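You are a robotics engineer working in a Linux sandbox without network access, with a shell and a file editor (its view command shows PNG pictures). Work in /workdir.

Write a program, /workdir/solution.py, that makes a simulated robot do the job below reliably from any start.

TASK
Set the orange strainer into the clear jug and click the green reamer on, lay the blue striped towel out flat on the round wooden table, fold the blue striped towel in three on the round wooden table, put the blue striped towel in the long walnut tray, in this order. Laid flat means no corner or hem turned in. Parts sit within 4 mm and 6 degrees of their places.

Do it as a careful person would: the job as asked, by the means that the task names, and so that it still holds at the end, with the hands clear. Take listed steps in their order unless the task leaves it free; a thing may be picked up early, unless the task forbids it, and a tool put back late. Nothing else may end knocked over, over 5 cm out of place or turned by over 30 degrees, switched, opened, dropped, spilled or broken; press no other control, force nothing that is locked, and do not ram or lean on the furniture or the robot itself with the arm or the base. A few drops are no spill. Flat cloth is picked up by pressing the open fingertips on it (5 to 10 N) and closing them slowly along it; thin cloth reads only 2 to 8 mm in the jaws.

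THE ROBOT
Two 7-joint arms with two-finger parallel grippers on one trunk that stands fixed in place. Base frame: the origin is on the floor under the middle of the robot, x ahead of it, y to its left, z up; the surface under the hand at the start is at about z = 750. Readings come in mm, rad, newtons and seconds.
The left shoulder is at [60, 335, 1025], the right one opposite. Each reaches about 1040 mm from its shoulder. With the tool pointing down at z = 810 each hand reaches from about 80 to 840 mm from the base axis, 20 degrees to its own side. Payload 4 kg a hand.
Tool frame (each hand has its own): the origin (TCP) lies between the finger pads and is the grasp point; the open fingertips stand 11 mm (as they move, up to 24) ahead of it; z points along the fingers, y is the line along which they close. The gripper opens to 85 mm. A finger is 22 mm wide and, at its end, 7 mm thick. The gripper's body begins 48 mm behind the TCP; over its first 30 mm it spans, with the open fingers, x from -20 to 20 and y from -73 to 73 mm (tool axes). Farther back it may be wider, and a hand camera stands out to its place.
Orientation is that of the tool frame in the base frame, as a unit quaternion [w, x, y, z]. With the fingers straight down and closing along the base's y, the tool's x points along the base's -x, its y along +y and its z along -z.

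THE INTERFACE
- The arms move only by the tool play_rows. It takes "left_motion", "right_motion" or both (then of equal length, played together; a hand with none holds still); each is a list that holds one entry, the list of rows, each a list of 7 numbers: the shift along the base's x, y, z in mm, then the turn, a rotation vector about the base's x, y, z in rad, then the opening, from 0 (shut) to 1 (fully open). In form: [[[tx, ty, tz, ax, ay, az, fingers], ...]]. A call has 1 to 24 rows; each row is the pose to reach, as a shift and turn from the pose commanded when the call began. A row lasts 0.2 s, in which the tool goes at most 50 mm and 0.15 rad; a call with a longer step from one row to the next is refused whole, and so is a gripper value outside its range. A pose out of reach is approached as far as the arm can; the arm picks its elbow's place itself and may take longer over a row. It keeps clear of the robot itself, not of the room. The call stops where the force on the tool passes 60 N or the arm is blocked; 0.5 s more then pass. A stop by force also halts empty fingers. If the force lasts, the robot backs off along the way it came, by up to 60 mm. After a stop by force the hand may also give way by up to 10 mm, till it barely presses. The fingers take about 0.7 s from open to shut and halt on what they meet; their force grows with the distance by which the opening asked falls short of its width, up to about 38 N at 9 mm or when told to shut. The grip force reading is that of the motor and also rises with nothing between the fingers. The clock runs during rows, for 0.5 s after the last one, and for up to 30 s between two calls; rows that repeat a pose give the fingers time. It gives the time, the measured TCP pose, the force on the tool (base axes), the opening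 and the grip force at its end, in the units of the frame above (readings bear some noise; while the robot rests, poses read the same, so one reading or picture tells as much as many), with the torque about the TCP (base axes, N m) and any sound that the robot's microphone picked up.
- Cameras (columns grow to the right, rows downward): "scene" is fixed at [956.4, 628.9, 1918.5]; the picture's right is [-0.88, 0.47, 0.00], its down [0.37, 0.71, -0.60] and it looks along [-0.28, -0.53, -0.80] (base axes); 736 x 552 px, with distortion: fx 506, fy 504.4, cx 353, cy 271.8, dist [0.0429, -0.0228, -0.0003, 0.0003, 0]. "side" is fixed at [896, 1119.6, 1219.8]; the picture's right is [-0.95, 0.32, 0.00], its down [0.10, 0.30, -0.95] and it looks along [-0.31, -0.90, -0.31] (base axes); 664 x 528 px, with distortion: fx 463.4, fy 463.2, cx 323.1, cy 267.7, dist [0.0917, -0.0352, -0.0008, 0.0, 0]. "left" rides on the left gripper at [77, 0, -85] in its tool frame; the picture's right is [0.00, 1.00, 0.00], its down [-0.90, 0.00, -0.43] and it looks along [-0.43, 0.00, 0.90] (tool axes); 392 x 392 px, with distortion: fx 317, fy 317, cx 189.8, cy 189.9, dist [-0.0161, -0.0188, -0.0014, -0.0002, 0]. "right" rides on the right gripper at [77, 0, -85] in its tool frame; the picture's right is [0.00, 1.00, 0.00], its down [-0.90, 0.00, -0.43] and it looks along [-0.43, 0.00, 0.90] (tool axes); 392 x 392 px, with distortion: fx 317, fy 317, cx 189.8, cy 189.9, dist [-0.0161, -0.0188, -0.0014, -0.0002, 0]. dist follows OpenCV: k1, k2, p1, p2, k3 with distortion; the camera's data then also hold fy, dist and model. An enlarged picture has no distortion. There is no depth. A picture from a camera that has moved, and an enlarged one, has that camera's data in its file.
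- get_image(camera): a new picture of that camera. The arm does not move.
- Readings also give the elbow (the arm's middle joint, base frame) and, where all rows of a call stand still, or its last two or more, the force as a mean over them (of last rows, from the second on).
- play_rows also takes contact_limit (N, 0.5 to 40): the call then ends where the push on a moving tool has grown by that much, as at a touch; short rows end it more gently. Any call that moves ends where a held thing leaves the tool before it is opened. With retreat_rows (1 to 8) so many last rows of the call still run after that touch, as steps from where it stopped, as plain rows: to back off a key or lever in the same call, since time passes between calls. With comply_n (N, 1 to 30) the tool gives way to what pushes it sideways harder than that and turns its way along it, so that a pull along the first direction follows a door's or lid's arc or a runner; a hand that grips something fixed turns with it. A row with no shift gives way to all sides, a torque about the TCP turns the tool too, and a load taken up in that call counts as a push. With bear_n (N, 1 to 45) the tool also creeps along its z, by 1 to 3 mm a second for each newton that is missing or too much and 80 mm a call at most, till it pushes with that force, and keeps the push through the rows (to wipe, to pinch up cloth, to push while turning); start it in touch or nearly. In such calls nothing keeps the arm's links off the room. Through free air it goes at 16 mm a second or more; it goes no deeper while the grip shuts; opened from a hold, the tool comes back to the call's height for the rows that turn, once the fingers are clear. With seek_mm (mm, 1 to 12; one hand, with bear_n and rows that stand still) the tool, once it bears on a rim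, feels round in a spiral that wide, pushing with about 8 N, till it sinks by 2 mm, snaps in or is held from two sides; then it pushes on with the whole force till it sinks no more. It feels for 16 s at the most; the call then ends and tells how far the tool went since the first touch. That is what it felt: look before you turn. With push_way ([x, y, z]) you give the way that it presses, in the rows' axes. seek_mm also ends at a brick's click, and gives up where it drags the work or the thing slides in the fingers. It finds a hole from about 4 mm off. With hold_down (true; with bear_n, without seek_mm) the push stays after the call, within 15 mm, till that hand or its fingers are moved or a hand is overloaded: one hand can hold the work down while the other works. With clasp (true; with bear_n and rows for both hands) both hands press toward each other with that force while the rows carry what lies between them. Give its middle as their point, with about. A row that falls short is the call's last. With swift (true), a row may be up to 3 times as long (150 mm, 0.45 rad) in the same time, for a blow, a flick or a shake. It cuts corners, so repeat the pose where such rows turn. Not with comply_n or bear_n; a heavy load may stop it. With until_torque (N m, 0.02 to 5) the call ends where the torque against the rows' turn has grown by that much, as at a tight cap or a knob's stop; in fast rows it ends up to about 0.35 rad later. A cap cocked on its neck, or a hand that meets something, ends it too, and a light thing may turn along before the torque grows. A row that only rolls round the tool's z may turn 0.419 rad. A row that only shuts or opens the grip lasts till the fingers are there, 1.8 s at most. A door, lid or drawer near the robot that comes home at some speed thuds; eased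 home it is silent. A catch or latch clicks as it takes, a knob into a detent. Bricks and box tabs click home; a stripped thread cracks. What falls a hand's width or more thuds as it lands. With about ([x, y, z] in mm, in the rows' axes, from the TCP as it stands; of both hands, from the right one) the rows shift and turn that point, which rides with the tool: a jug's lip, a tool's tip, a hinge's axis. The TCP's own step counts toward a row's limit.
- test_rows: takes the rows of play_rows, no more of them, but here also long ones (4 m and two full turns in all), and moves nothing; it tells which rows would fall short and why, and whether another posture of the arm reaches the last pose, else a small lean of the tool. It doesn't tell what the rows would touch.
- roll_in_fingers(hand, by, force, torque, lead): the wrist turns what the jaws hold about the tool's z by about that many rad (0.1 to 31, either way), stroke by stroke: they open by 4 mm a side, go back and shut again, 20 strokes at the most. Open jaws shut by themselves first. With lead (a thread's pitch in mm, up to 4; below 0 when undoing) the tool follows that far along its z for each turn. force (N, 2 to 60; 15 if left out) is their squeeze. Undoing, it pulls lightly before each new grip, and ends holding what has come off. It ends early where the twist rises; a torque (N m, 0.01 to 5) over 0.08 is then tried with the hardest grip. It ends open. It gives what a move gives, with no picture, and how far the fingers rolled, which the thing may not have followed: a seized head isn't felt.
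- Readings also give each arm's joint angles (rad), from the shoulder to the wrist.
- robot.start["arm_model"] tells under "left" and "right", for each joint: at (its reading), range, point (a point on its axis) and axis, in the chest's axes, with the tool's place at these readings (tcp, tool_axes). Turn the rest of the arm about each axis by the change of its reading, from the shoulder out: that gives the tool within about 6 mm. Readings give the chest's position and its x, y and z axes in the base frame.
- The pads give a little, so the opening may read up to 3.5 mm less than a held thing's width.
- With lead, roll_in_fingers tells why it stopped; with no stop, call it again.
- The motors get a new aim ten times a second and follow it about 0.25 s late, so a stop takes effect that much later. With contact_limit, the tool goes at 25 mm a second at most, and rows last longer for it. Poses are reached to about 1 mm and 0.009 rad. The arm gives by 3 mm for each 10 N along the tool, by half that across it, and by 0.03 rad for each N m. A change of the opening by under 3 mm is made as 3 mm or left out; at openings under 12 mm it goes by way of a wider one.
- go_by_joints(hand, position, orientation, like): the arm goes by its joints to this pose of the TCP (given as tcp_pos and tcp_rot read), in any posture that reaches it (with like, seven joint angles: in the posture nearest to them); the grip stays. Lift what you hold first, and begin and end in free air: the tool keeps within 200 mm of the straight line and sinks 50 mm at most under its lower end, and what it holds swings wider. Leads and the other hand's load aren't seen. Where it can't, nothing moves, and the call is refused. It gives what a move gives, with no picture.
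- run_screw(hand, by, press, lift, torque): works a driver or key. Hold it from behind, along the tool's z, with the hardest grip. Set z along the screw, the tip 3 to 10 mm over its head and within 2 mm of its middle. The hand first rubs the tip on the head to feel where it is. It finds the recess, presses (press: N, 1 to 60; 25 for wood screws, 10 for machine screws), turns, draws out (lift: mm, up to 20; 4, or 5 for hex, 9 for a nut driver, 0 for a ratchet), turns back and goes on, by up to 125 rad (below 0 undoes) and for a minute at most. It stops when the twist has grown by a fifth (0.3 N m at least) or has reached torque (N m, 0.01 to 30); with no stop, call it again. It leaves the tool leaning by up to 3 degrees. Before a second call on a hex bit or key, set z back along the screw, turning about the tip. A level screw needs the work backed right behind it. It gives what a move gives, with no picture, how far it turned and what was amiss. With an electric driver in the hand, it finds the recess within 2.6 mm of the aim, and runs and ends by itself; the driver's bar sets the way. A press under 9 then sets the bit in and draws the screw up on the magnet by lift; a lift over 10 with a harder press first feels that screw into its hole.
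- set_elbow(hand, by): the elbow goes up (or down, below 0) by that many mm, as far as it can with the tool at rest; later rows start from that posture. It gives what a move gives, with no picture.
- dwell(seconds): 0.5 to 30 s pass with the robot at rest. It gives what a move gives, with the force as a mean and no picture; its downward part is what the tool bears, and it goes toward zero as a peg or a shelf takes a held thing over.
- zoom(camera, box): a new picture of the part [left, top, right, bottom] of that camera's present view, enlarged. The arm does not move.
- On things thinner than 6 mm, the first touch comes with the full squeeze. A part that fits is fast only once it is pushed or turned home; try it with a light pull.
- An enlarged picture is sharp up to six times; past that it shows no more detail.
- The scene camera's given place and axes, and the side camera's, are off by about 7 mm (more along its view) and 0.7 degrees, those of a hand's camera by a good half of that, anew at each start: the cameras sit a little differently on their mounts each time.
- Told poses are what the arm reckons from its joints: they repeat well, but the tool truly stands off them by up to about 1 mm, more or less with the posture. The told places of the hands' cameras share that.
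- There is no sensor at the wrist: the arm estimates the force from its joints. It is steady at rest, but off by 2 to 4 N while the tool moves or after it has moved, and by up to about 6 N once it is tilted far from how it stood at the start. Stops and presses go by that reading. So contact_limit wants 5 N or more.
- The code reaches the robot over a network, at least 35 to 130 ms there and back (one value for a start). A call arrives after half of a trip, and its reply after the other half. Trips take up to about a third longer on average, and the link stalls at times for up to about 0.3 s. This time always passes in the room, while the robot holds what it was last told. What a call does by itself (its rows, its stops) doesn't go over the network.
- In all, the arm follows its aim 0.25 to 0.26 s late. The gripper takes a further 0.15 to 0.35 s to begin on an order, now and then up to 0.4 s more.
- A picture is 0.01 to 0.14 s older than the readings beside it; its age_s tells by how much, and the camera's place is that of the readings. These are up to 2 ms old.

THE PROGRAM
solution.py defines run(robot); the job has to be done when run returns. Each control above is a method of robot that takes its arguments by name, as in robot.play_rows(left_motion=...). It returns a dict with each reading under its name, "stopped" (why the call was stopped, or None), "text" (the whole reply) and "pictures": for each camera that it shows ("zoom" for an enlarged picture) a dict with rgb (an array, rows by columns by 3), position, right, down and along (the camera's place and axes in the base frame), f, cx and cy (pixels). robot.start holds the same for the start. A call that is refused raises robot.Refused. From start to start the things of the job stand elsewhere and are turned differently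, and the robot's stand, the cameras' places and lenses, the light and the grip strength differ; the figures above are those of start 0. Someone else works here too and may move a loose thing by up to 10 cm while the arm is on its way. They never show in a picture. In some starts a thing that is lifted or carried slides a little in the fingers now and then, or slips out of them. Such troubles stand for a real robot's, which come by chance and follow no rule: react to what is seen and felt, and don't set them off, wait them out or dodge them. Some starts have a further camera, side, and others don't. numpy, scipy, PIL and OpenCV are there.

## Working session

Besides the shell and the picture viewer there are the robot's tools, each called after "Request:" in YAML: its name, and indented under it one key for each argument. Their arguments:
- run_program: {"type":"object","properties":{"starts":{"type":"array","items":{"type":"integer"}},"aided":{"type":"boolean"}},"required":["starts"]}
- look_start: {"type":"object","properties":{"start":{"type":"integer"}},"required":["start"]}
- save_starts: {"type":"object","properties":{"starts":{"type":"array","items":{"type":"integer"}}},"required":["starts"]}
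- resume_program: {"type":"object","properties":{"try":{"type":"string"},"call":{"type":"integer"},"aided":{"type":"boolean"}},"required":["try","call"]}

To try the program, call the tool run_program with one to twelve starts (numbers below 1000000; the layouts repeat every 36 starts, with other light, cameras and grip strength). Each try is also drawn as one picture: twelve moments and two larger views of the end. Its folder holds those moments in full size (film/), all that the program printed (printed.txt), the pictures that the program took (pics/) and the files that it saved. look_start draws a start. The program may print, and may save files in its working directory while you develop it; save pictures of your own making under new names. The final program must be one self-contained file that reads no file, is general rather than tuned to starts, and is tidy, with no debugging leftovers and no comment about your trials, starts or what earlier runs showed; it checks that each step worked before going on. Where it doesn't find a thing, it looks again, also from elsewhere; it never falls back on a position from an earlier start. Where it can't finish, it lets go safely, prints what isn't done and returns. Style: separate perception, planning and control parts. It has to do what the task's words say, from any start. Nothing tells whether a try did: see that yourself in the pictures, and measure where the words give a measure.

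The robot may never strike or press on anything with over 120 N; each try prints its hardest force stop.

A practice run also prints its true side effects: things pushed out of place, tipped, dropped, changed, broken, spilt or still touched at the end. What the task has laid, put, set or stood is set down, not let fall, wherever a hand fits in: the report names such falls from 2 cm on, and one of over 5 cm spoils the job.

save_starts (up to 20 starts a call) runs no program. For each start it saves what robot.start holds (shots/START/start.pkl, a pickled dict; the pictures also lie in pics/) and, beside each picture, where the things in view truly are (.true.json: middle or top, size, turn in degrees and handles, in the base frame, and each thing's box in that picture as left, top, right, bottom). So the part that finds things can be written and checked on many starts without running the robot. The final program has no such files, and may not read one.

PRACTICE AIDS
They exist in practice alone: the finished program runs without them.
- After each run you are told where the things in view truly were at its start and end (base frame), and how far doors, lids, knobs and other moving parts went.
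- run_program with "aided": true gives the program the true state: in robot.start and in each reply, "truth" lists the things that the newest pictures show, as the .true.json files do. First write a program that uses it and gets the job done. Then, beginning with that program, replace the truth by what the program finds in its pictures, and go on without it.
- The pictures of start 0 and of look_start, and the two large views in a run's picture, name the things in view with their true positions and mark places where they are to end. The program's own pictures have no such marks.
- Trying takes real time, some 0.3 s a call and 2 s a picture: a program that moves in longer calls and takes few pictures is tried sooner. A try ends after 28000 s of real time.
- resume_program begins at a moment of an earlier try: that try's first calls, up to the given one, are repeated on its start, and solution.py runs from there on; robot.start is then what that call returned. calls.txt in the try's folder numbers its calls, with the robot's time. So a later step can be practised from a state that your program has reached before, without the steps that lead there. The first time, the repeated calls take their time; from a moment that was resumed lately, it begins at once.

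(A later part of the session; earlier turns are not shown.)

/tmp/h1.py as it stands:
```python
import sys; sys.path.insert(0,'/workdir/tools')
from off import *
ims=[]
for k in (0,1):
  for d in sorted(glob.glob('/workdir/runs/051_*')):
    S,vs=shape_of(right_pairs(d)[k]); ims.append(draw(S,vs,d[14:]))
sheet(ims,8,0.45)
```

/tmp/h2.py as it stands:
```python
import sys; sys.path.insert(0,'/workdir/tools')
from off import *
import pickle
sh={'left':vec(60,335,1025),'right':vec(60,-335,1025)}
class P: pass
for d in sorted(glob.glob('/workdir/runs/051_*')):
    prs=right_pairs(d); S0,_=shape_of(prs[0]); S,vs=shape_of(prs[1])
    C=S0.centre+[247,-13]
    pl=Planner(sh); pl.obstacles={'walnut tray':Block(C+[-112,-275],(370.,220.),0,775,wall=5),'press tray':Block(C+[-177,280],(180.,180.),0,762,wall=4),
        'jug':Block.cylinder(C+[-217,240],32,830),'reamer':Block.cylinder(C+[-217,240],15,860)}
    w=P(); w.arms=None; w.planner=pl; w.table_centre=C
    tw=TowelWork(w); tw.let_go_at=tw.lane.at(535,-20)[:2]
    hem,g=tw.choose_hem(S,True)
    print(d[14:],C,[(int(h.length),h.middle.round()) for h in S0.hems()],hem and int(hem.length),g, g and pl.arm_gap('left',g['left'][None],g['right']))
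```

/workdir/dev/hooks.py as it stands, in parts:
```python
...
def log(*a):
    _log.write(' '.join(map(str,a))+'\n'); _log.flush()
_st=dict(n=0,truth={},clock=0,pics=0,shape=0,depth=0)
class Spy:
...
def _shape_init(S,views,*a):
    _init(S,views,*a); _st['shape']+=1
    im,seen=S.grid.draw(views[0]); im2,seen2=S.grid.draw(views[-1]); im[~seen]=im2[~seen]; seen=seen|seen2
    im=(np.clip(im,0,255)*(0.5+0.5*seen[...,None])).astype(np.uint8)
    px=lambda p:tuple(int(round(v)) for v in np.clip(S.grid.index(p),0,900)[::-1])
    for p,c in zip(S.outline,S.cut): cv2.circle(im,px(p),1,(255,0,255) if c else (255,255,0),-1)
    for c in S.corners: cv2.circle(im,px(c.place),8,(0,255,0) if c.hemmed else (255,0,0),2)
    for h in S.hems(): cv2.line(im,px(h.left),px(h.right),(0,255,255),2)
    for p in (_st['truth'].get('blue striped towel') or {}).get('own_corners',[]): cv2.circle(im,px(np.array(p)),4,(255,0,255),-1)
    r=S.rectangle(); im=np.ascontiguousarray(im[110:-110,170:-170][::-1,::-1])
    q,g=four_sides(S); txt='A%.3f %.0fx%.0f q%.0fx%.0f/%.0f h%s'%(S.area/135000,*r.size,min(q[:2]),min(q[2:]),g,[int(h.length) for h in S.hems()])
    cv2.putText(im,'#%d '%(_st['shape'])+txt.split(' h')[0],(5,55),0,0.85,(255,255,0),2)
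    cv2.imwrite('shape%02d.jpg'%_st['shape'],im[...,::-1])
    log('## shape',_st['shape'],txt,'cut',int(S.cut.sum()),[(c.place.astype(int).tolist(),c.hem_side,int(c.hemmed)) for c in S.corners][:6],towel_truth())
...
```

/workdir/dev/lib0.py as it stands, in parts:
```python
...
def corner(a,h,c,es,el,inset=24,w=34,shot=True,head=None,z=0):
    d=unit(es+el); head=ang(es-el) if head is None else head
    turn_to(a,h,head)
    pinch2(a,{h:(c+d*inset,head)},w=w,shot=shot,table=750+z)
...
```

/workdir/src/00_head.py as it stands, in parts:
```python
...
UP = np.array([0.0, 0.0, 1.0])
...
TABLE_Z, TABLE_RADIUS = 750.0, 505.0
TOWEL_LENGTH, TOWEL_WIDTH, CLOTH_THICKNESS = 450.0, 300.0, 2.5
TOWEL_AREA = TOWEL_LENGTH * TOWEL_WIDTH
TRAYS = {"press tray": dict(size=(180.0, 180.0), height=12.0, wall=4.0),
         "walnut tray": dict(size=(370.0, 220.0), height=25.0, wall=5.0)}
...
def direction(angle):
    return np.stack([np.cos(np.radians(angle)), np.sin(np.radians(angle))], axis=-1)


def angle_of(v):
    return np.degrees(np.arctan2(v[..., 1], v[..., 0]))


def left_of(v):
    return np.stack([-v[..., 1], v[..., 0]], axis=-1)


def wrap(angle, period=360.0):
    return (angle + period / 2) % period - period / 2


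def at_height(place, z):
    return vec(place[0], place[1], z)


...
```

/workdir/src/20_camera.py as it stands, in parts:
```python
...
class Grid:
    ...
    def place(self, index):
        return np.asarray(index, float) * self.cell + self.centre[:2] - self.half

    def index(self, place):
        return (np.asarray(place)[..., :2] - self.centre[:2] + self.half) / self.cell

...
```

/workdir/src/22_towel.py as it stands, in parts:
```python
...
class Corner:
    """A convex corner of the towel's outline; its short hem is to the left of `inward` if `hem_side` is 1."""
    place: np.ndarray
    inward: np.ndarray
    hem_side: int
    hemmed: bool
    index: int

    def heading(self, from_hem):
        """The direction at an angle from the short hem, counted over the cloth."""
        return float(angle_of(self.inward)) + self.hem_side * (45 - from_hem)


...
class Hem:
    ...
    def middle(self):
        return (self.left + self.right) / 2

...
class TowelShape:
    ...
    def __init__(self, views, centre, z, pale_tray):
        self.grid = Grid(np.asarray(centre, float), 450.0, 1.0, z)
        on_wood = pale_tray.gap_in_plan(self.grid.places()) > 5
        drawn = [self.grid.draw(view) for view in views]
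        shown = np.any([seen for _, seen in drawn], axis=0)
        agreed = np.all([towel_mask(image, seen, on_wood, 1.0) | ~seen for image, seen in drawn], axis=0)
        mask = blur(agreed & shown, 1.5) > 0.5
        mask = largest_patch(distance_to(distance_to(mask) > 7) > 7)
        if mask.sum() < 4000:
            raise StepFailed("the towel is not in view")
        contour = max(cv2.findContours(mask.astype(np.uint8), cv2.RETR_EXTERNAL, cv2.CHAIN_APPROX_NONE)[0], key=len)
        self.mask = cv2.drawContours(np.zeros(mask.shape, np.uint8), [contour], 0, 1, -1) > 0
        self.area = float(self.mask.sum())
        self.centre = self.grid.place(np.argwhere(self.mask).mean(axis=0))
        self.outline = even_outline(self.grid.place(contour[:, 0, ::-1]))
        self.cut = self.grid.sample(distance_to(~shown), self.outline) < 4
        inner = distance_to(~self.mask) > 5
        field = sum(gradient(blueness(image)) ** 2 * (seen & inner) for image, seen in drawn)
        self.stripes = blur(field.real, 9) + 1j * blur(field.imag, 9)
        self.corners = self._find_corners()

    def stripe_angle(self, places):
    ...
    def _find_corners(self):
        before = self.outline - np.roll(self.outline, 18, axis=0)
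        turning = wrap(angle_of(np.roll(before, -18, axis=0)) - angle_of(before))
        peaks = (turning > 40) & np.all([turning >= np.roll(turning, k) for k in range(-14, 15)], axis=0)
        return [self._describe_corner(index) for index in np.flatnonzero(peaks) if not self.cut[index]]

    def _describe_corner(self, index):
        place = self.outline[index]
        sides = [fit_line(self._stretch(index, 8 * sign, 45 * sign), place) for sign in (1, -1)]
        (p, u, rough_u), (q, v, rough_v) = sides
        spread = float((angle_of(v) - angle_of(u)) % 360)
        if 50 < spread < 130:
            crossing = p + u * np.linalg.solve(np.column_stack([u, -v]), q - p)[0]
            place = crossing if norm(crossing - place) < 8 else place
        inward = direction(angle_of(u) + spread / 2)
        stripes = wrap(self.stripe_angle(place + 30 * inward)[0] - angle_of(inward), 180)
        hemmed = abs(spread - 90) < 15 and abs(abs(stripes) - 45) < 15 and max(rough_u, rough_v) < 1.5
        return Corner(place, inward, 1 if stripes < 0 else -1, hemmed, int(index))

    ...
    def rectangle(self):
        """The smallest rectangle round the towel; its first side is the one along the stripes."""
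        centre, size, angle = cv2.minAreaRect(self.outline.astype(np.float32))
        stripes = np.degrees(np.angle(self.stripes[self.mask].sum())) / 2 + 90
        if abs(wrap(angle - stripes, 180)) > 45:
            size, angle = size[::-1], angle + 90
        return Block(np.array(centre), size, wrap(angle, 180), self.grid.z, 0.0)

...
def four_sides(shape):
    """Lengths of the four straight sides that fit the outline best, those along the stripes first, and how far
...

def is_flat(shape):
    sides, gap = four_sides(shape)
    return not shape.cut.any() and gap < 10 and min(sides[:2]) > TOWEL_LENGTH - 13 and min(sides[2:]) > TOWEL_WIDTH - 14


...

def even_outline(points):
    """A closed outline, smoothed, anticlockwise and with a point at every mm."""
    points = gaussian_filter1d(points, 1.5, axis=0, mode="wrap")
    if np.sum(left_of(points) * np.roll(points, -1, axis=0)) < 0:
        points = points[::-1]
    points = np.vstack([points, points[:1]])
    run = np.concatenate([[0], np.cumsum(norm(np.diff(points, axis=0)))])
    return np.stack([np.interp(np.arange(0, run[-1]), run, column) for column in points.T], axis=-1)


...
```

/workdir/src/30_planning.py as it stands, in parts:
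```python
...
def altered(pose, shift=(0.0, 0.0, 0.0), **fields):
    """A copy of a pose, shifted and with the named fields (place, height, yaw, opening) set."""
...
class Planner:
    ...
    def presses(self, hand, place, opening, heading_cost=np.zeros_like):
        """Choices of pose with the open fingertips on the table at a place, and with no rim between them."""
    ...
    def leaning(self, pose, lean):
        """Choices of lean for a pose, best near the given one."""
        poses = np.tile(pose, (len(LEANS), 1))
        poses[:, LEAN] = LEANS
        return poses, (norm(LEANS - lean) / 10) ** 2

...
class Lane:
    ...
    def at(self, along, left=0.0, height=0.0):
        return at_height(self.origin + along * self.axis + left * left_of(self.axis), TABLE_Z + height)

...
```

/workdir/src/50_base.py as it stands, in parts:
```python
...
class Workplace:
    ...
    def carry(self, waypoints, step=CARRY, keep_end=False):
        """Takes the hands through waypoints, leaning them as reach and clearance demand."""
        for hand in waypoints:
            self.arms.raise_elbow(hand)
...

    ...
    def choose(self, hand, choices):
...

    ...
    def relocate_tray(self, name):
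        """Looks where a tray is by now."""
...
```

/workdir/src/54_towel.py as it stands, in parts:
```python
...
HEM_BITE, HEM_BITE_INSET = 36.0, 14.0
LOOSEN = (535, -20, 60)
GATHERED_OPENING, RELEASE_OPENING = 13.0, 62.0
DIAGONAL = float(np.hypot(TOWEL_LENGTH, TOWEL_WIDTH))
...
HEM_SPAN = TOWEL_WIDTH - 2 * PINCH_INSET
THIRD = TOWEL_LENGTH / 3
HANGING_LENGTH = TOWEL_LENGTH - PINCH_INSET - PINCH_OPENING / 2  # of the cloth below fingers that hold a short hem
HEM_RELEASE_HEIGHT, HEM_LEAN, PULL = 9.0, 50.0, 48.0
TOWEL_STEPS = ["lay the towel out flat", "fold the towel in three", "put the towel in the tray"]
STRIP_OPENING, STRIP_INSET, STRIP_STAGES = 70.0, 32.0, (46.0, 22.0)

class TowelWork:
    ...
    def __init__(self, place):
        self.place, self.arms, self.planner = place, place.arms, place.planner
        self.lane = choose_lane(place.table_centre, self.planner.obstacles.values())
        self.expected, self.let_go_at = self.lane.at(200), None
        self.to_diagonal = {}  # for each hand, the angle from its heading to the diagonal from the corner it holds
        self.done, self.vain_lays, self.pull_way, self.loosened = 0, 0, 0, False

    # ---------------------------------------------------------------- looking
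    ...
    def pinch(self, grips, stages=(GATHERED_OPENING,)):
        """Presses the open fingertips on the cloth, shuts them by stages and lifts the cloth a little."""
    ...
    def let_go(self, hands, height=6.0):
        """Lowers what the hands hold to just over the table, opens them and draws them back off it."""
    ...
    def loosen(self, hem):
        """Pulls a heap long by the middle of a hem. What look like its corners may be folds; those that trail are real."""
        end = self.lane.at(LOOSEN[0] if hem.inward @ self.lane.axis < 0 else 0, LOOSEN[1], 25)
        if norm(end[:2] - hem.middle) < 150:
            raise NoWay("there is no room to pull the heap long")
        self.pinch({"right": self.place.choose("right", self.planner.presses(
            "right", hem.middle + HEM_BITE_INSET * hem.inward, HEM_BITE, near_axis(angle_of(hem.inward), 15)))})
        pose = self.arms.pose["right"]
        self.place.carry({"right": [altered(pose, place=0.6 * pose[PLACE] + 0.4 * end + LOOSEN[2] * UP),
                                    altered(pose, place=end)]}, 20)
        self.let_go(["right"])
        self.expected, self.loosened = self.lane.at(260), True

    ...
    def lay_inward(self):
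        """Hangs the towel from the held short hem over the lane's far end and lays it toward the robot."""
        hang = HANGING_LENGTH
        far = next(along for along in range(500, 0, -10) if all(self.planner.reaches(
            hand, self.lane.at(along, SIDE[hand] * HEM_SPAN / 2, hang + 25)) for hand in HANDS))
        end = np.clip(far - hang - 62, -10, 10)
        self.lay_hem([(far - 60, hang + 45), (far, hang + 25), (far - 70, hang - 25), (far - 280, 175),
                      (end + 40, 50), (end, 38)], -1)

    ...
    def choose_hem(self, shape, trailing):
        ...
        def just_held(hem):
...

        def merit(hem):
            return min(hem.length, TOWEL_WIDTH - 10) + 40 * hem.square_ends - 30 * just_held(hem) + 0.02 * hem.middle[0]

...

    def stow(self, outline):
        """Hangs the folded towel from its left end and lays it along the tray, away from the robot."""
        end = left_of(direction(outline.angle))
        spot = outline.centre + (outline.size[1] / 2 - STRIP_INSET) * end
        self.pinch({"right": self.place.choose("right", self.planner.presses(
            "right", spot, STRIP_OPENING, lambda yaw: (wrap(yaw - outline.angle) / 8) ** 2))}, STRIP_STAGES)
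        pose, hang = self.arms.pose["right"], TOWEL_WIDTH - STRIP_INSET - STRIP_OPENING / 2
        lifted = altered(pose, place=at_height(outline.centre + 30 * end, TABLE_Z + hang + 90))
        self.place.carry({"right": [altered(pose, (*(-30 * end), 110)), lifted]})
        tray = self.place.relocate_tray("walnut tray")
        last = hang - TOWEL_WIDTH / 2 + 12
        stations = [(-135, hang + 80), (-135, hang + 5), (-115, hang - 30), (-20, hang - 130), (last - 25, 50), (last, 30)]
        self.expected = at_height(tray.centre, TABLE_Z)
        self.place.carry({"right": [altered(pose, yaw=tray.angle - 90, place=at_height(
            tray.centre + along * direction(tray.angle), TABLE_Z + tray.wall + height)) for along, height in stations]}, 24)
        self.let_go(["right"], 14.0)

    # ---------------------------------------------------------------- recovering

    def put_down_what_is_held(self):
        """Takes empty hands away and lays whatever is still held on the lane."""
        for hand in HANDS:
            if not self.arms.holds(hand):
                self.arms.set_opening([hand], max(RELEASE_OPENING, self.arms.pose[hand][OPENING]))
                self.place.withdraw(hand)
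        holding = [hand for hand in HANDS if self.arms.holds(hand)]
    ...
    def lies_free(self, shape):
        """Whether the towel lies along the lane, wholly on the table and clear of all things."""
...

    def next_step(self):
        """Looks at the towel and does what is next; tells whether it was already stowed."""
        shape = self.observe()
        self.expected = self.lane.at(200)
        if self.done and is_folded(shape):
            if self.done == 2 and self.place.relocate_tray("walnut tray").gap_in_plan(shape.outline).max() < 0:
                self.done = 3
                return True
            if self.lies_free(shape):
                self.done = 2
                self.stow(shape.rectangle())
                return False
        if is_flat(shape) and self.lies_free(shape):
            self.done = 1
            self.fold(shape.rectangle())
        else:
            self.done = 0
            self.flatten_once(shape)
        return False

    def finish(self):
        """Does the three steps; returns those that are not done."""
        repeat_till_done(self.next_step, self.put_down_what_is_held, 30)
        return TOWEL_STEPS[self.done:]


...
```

View /workdir/view/m.png

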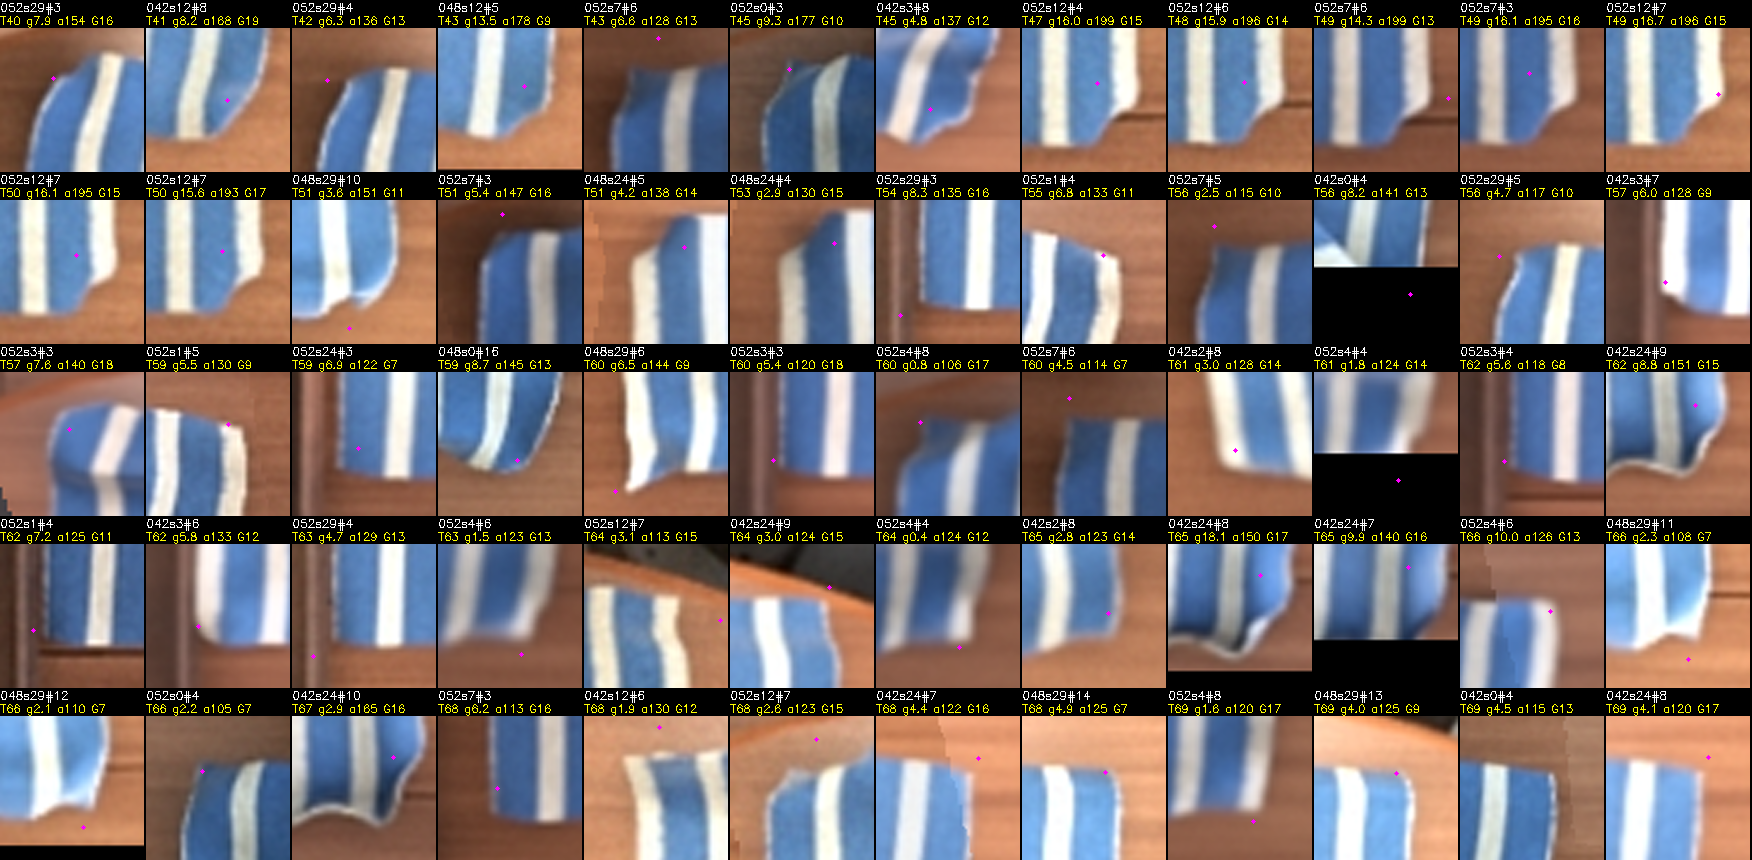

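```bash
cd /workdir && python3 - <<'E'
p='src/22_towel.py'; s=open(p).read()
s=s.replace('''    hemmed: bool
    index: int
''','''    hemmed: bool
    turning: float
    index: int
''')
s=s.replace('''        self.corners = self._find_corners()
''','''        before = self.outline - np.roll(self.outline, 18, axis=0)
        self.turning = wrap(angle_of(np.roll(before, -18, axis=0)) - angle_of(before))
        self.corners = self._find_corners()
''')
s=s.replace('''        before = self.outline - np.roll(self.outline, 18, axis=0)
        turning = wrap(angle_of(np.roll(before, -18, axis=0)) - angle_of(before))
        peaks = (turning > 40) & np.all([turning >= np.roll(turning, k) for k in range(-14, 15)], axis=0)
''','''        peaks = (self.turning > 36) & np.all([self.turning >= np.roll(self.turning, k) for k in range(-14, 15)], axis=0)
''')
s=s.replace("hemmed, int(index))","hemmed, float(self.turning[index]), int(index))")
a=s.index('def is_flat(shape):'); b=s.index('def even_outline')
s=s[:a]+'''def is_nearly_flat(shape, most_gap=24.0):
    sides, gap = four_sides(shape)
    return (not shape.cut.any() and gap < most_gap
            and min(sides[:2]) > TOWEL_LENGTH - 15 and min(sides[2:]) > TOWEL_WIDTH - 15)


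def is_flat(shape):
    """Whether the outline is the whole rectangle; a corner that is turned in shows as a blunt one."""
    return is_nearly_flat(shape, 14.5) and sum(corner.turning > 54 for corner in shape.corners) >= 4


def is_folded(shape):
    length, width = shape.rectangle().size
    return (not shape.cut.any() and THIRD - 15 < length < THIRD + 32 and TOWEL_WIDTH - 28 < width < TOWEL_WIDTH + 32
            and shape.area > 0.78 * length * width)


'''+s[b:]
open(p,'w').write(s)

p='src/00_head.py'; s=open(p).read()
s=s.replace("TOWEL_AREA = TOWEL_LENGTH * TOWEL_WIDTH\n","TOWEL_AREA, THIRD = TOWEL_LENGTH * TOWEL_WIDTH, TOWEL_LENGTH / 3\n")
open(p,'w').write(s)

p='src/54_towel.py'; s=open(p).read()
s=s.replace("THIRD = TOWEL_LENGTH / 3\n","")
s=s.replace("LOOSEN = (535, -20, 60)\n","")
s=s.replace("self.lane.at(LOOSEN[0] if hem.inward @ self.lane.axis < 0 else 0, LOOSEN[1], 25)","self.lane.at(538 if hem.inward @ self.lane.axis < 0 else 0, -5, 25)")
s=s.replace("LOOSEN[2] * UP","60 * UP")
s=s.replace("- 30 * just_held(hem) + 0.02 * hem.middle[0]","- 200 * just_held(hem) + 0.02 * hem.middle[0]")
s=s.replace("end = np.clip(far - hang - 62, -10, 10)","end = np.clip(far - hang - 55, 5, 20)")
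s=s.replace("70.0, 32.0, (46.0, 22.0)","70.0, 33.0, (46.0, 22.0)")
a=s.index('    def stow(self, outline):'); b=s.index('    # ---------------------------------------------------------------- recovering')
s=s[:a]+'''    def stow(self, outline):
        """Hangs the folded towel from its left end and draws it in over the tray's near wall, which combs the layers."""
        end = left_of(direction(outline.angle))
        spot = outline.centre + (outline.size[1] / 2 - STRIP_INSET) * end
        self.pinch({"right": self.place.choose("right", self.planner.presses(
            "right", spot, STRIP_OPENING, lambda yaw: (wrap(yaw - outline.angle) / 8) ** 2))}, STRIP_STAGES)
        pose, hang = self.arms.pose["right"], TOWEL_WIDTH - STRIP_INSET - STRIP_OPENING / 2
        lifted = altered(pose, place=at_height(outline.centre + 30 * end, TABLE_Z + hang + 90))
        self.place.carry({"right": [altered(pose, (*(-30 * end), 110)), lifted]})
        tray = self.place.relocate_tray("walnut tray")
        axis, wall, last = direction(tray.angle), -tray.size[0] / 2, hang - TOWEL_WIDTH / 2 + 12
        stations = [(wall - 50, hang + 80), (wall - 50, hang + 10), (wall - 20, hang - 12), (wall + 50, hang - 55),
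                    (wall + 165, hang - 140), (last - 25, 50), (last, 30)]
        way = [altered(pose, yaw=tray.angle - 90, place=at_height(tray.centre + along * axis, TABLE_Z + tray.wall + rise))
               for along, rise in stations]
        way[-1] = self.place.choose("right", self.planner.leaning(way[-1], HEM_LEAN * axis))
        self.expected = at_height(tray.centre, TABLE_Z)
        self.place.carry({"right": way}, 24, keep_end=True)
        self.let_go(["right"], 10.0)

'''+s[b:]
s=s.replace('''        if is_flat(shape) and self.lies_free(shape):
            self.done = 1
''','''        self.near_misses += is_nearly_flat(shape)
        if (is_flat(shape) or self.near_misses > 12 and is_nearly_flat(shape)) and self.lies_free(shape):
            self.done, self.was_flat = 1, is_flat(shape)
''')
s=s.replace('''        self.done, self.vain_lays, self.pull_way, self.loosened = 0, 0, 0, False
''','''        self.done, self.was_flat, self.near_misses = 0, False, 0
        self.vain_lays, self.pull_way, self.loosened = 0, 0, False
''')
s=s.replace('''        return TOWEL_STEPS[self.done:]
''','''        return ["make sure that no corner was turned in"] * (self.done and not self.was_flat) + TOWEL_STEPS[self.done:]
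''')
open(p,'w').write(s)
E
cat > dev/full.py <<'E'
_run=run
def run(robot):
    _run(Spy(robot)); log('END',_st['clock'])
E
python3 - <<'E'
p='/workdir/dev/hooks.py'; s=open(p).read()
s=s.replace("q%.0fx%.0f/%.0f h%s'%(S.area/135000,*r.size,min(q[:2]),min(q[2:]),g,","q%.0fx%.0f/%.0f/%.0f h%s'%(S.area/135000,*r.size,min(q[:2]),min(q[2:]),g,(sorted([c.turning for c in S.corners])[::-1]+[0]*4)[3],")
open(p,'w').write(s)
E
python3 /tmp/h1.py; python3 /tmp/h2.py | cut -c1-120; tools/build.sh full; cat src/52_press.py
```

```text
051_start0 [ 799.5 -281.3] [(138, array([ 647., -241.]))] 172 {'right': array([ 502.3, -322.8,  749.5,  -58.4,    0. ,  
051_start1 [ 755.4 -175.5] [(136, array([ 601., -137.]))] 162 {'right': array([ 435.7, -207.9,  749.5,  -71.3,    0. ,  
051_start12 [ 864.1 -382.8] [(136, array([ 709., -344.]))] 144 {'left': array([ 555.9, -298.4,  755.8, -101.9,   -6.6,  
051_start24 [ 909.5 -185.2] [(137, array([ 756., -147.])), (110, array([ 550., -180.]))] 150 {'right': array([ 598.6, -2
051_start29 [ 749.3 -226. ] [(135, array([ 594., -187.]))] 141 {'left': array([ 436.9, -129.9,  749.5, -101. ,   -0. ,  
051_start3 [ 858.7 -328.4] [(136, array([ 703., -290.])), (119, array([ 501., -324.]))] 163 {'left': array([ 553.3, -245
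051_start4 [ 899.3 -228.7] [(136, array([ 746., -190.])), (113, array([ 535., -226.]))] 141 {'left': array([ 590.8, -143
051_start7 [ 814.7 -228.6] [(140, array([ 658., -191.]))] 150 {'left': array([ 506.8, -133.8,  749.5, -116.4,   -0. ,   
1914 solution.py
21:21:38
PARTS = (JUG, STRAINER, REAMER)
BASE_OF = {STRAINER: JUG, REAMER: STRAINER}
GRIP_HEIGHT = {STRAINER: 5.0, REAMER: 8.5}  # of the lowest fingertip over a part's foot
GRASP_OPENING = {STRAINER: FULL_OPENING, REAMER: 54.0}
CLICK_FORCE = 34.0
PRESS_STEPS = ["set the strainer into the jug", "click the reamer on"]


class PressWork:
    """Assembles the citrus press with the right hand."""

    def __init__(self, place):
        self.place, self.arms, self.planner = place, place.arms, place.planner
        self.feet = {}
        self.held, self.held_tilt = None, 0.0

    # ---------------------------------------------------------------- looking

    def tray_middle(self):
        middle = self.planner.obstacles["press tray"].centre
        return at_height(middle, self.planner.surface(middle))

    def calibrate(self):
        """Works out how the hand's camera is mounted, from the parts as seen from several sides and distances."""
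        target = self.tray_middle()
        bearing = self.planner.bearing("right", target)
        for nearest in (290, 330, 370):
            views = [self.place.look("right", target + 30 * UP, nearest + farther, bearing + turn, slant)
                     for farther, turn, slant in ((170, 0, 0), (0, -55, 0), (0, 55, 0), (0, 0, 12), (-30, 0, 0))]
            sightings = []
            for part in PARTS:
                found = [self.find_standing(part, view, target, 150) for view in views]
                seen = {number: foot + SEEN_AT[part] * UP for number, (foot, score) in enumerate(found)
                        if score > part.least_score}
                if len(seen) >= 3 and np.ptp(list(seen.values()), axis=0).max() < 20:
                    sightings.append(seen)
            if len(sightings) >= 2:
                error, misfit = fit_mount(views, sightings)
                if misfit < 2.5:
                    self.arms.mount_error["right"] = error
                    for view in views:
                        self.note_parts(view.remounted(error), target, 150)
                    return
        raise StepFailed("the parts of the press were not seen well enough")

    def seat_of(self, part):
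        base = BASE_OF[part]
        return self.feet[base] + (base.height - SINK[part]) * UP

    def is_on(self, part):
        return part in self.feet and bool(self.feet[part][2] > TABLE_Z + 30)

    def note(self, part, foot):
        self.feet[part] = foot
        self.planner.obstacles[part.name] = Block.cylinder(foot, part.radius, foot[2] + part.height)

    def find_standing(self, part, view, around, reach, rise=0.0):
        """A part whose foot is at a height over the tray or the table, and its score."""
        foot, score = part.find(view, at_height(around, self.planner.surface(around) + rise), reach)
        if foot[2] != self.planner.surface(foot) + rise:
            foot, score = part.find(view, at_height(foot, self.planner.surface(foot) + rise), 10)
        return foot, score

    def note_parts(self, view, around, reach):
        """Notes where the view shows the parts, on their own or assembled; returns those that it shows."""
        found = {part: self.find_standing(part, view, around, reach) for part in PARTS if part is not self.held}
        if STRAINER in found:
            rise = JUG.height - SINK[STRAINER]
            foot, score = self.find_standing(STRAINER, view, around, reach, rise)
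            if score > max(found[STRAINER][1], STRAINER.least_score):
                found[STRAINER], found[JUG] = (foot, score), (foot - rise * UP, 1.0)
                if REAMER in found:
                    seat = foot + (STRAINER.height - SINK[REAMER]) * UP
                    foot, score = REAMER.find(view, seat, 10)
                    if norm(foot - seat) < 20:
                        found[REAMER] = (foot, score)
        seen = [part for part, (_, score) in found.items() if score > part.least_score]
        for part in seen:
            self.note(part, found[part][0])
        return seen

    def locate(self, part):
        """The foot of a part, as seen from close above it; follows a part that has been moved."""
        sights, misses = ((170, 0, 0), (260, 35, 10), (340, -35, 16), (460, 0, 0), (460, 0, 24)), 0
        for _ in range(8):
            known = self.feet.get(part, self.tray_middle())
            distance, turn, slant = sights[misses]
            view = self.place.look("right", known + part.height * UP, distance,
                                   self.planner.bearing("right", known) + turn, slant)
            if part not in self.note_parts(view, known, 0.7 * distance):
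                misses += 1
            elif misses > 1 or norm(self.feet[part] - known) > 12:
                misses = 0
            else:
                return self.feet[part]
            if misses == len(sights):
                break
        raise StepFailed(f"the {part.name} was not found upright")

    # ---------------------------------------------------------------- handling

    @contextmanager
    def touching(self, *parts):
        """Lets the planner bring the hand to parts that it otherwise keeps clear of."""
        blocks = {part.name: self.planner.obstacles.pop(part.name)
                  for part in parts if part.name in self.planner.obstacles}
        try:
            yield
        finally:
            self.planner.obstacles.update(blocks)

    def holding_poses(self, part, foot, opening):
        """All poses in which the hand could hold an upright part with its foot at a place."""
        poses = self.planner.level_poses("right", foot, opening, 40)
        tilt = np.radians(norm(poses[:, LEAN]))
        poses[:, HEIGHT] += GRIP_HEIGHT[part] + 11 * np.sin(tilt) + 8 * np.cos(tilt)
        poses[:, PLACE] += (8 + FINGERTIP - fingertip_reach(2 * part.radius)) * tool_axes(poses)[..., 2]
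        return poses

    def lift(self, rise):
        self.arms.shift(["right"], (0, 0, rise), SLOW)
        self.arms.adopt_reading("right")

    def take(self, part):
        """Grips a part in a way that also serves at its seat, and lifts it over the height of that seat."""
        foot, seat = self.feet[part], self.seat_of(part)
        with self.touching(part):
            poses = self.holding_poses(part, foot, GRASP_OPENING[part])
            at_seat = penalty(self.planner.reach_margin("right", self.holding_poses(part, seat + 30 * UP, 0)), 25)
            turn = (poses[:, YAW] - self.planner.bearing("right", foot)) / 90
            grasp = self.place.choose("right", (poses, at_seat + turn ** 2))
            above = altered(grasp, (0, 0, max(seat[2] - foot[2], 0) + SINK[part] + 20))
            self.place.travel({"right": above}, height=0.0)
        self.arms.move({"right": altered(grasp, (0, 0, part.height + 10))}, SLOW)
        again, score = part.find(self.arms.view("right"), foot, 10)
        if score < 0.7 * part.least_score or norm(again - foot) > 6:
            raise StepFailed(f"the {part.name} is no longer where it was seen")
        if self.arms.lower_to_touch("right", grasp, 7) > grasp[HEIGHT] + 3:
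            raise StepFailed(f"the fingers met something beside the {part.name}")
        self.arms.set_opening(["right"], 0.0)
        if abs(self.arms.width("right") - 2 * part.radius) > 5:
            raise StepFailed(f"the hand missed the {part.name}")
        self.held, self.held_tilt = part, grasp[LEAN] @ direction(grasp[YAW])
        del self.planner.obstacles[part.name]
        self.arms.move({"right": altered(above, opening=0.0)}, 20)

    def pose_holding_at(self, foot):
        """The best pose that has the held part upright with its foot at a place, and room to open the fingers."""
        poses = self.holding_poses(self.held, foot, self.release_opening())
        poses = poses[np.abs(np.sum(poses[:, LEAN] * direction(poses[:, YAW]), axis=1) - self.held_tilt) < 0.5]
        turn = (poses[:, YAW] - self.arms.pose["right"][YAW]) / 60
        return altered(self.place.choose("right", (poses, turn ** 2)), opening=0.0)

    def release_opening(self):
        return 2 * self.held.radius + 11

    def release(self, foot):
        self.arms.set_opening(["right"], self.release_opening())
        self.note(self.held, foot)
        self.held = None
        self.lift(55)

    def set_on_base(self):
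        """Lowers the held part into its base, and feels round for the opening if it comes to bear on the rim."""
        part = self.held
        self.locate(BASE_OF[part])
        if part is REAMER and not self.is_on(STRAINER):
            raise StepFailed("the strainer is no longer in the jug")
        with self.touching(JUG, BASE_OF[part]):
            seated = self.pose_holding_at(self.seat_of(part))
            above = altered(seated, (0, 0, SINK[part] + 14))
            self.place.carry({"right": [altered(above, (0, 0, 12)), above]}, 20, keep_end=True)
        excess = self.arms.lower_to_touch("right", altered(seated, (0, 0, -10)), 6) - seated[HEIGHT]
        if SINK[part] / 2 < excess < SINK[part] + 8:
            excess = self.arms.bear("right", 10, seek_mm=5) - seated[HEIGHT]
        if not -4 < excess <= SINK[part] / 2:
            self.lift(SINK[part] + 25)
            raise StepFailed(f"the {part.name} does not go into its place")

    def put_back(self):
        """Stands a held part on a free spot of the tray, and takes the hand clear."""
        if self.held and self.arms.holds("right"):
            spots = self.tray_middle() + np.mgrid[-50:51:10, -50:51:10, 0:1].reshape(3, -1).T
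            room = np.min([norm(spots[:, :2] - self.feet[part][:2]) for part in self.feet if part is not self.held],
                          axis=0)
            for spot in spots[np.argsort(np.abs(room - 95))]:
                with suppress(StepFailed):
                    pose = self.pose_holding_at(spot)
                    break
            else:
                raise StepFailed(f"there is no room to put the {self.held.name} down")
            self.place.travel({"right": altered(pose, (0, 0, 25))}, height=125.0, step=CARRY)
            self.arms.lower_to_touch("right", altered(pose, (0, 0, -10)), 6)
            self.release(spot)
        elif self.held:
            below = self.arms.pose["right"][:2]
            self.feet[self.held], self.held = at_height(below, self.planner.surface(below)), None
        self.arms.set_opening(["right"], min(self.arms.width("right") + 11, FULL_OPENING))
        self.lift(max(TABLE_Z + 130 - self.arms.pose["right"][HEIGHT], 1.0))

    # ---------------------------------------------------------------- the steps

    def mount(self, part):
        if BASE_OF[part] not in self.feet:
            self.locate(BASE_OF[part])
            self.locate(part)
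        self.take(part)
        self.set_on_base()
        if part is REAMER:  # the fingers have no room to open inside the strainer
            pose, rim = self.arms.pose["right"], self.feet[STRAINER][2] + STRAINER.height
            sunk = rim + 1 - lowest_fingertip(altered(pose, opening=2 * REAMER.radius))
            self.arms.shift(["right"], (0, 0, max(sunk, 0)), SLOW)
        self.release(self.seat_of(part))

    def press_reamer_down(self):
        """Presses on the reamer's tip with the shut fingers, which leave it free to find its own middle."""
        if norm(self.feet[REAMER] - self.seat_of(REAMER)) > 4:
            return self.mount(REAMER)
        with self.touching(REAMER):
            poses = self.planner.level_poses("right", self.feet[REAMER] + REAMER.height * UP, 0.0, 30)
            on_top = self.place.choose("right", (poses, ((poses[:, YAW] - self.arms.pose["right"][YAW]) / 60) ** 2))
            self.place.travel({"right": altered(on_top, (0, 0, 25))}, height=0.0)
        if abs(self.arms.lower_to_touch("right", altered(on_top, (0, 0, -10)), 6) - on_top[HEIGHT]) < 10:
            self.arms.bear("right", CLICK_FORCE)
        self.lift(40)

    def next_step(self):
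        """Looks at the press and does what is next; tells whether it was already complete."""
        if not self.feet:
            self.calibrate()
        self.locate(STRAINER)
        if not self.is_on(STRAINER):
            self.mount(STRAINER)
            return False
        self.locate(REAMER)
        if not self.is_on(REAMER):
            self.mount(REAMER)
        elif not self.arms.heard_click:
            self.press_reamer_down()
        else:
            return True
        return False

    def finish(self):
        """Does the two steps; returns those that are not done."""
        if repeat_till_done(self.next_step, self.put_back, 14):
            return []
        return PRESS_STEPS[self.is_on(STRAINER):]
```

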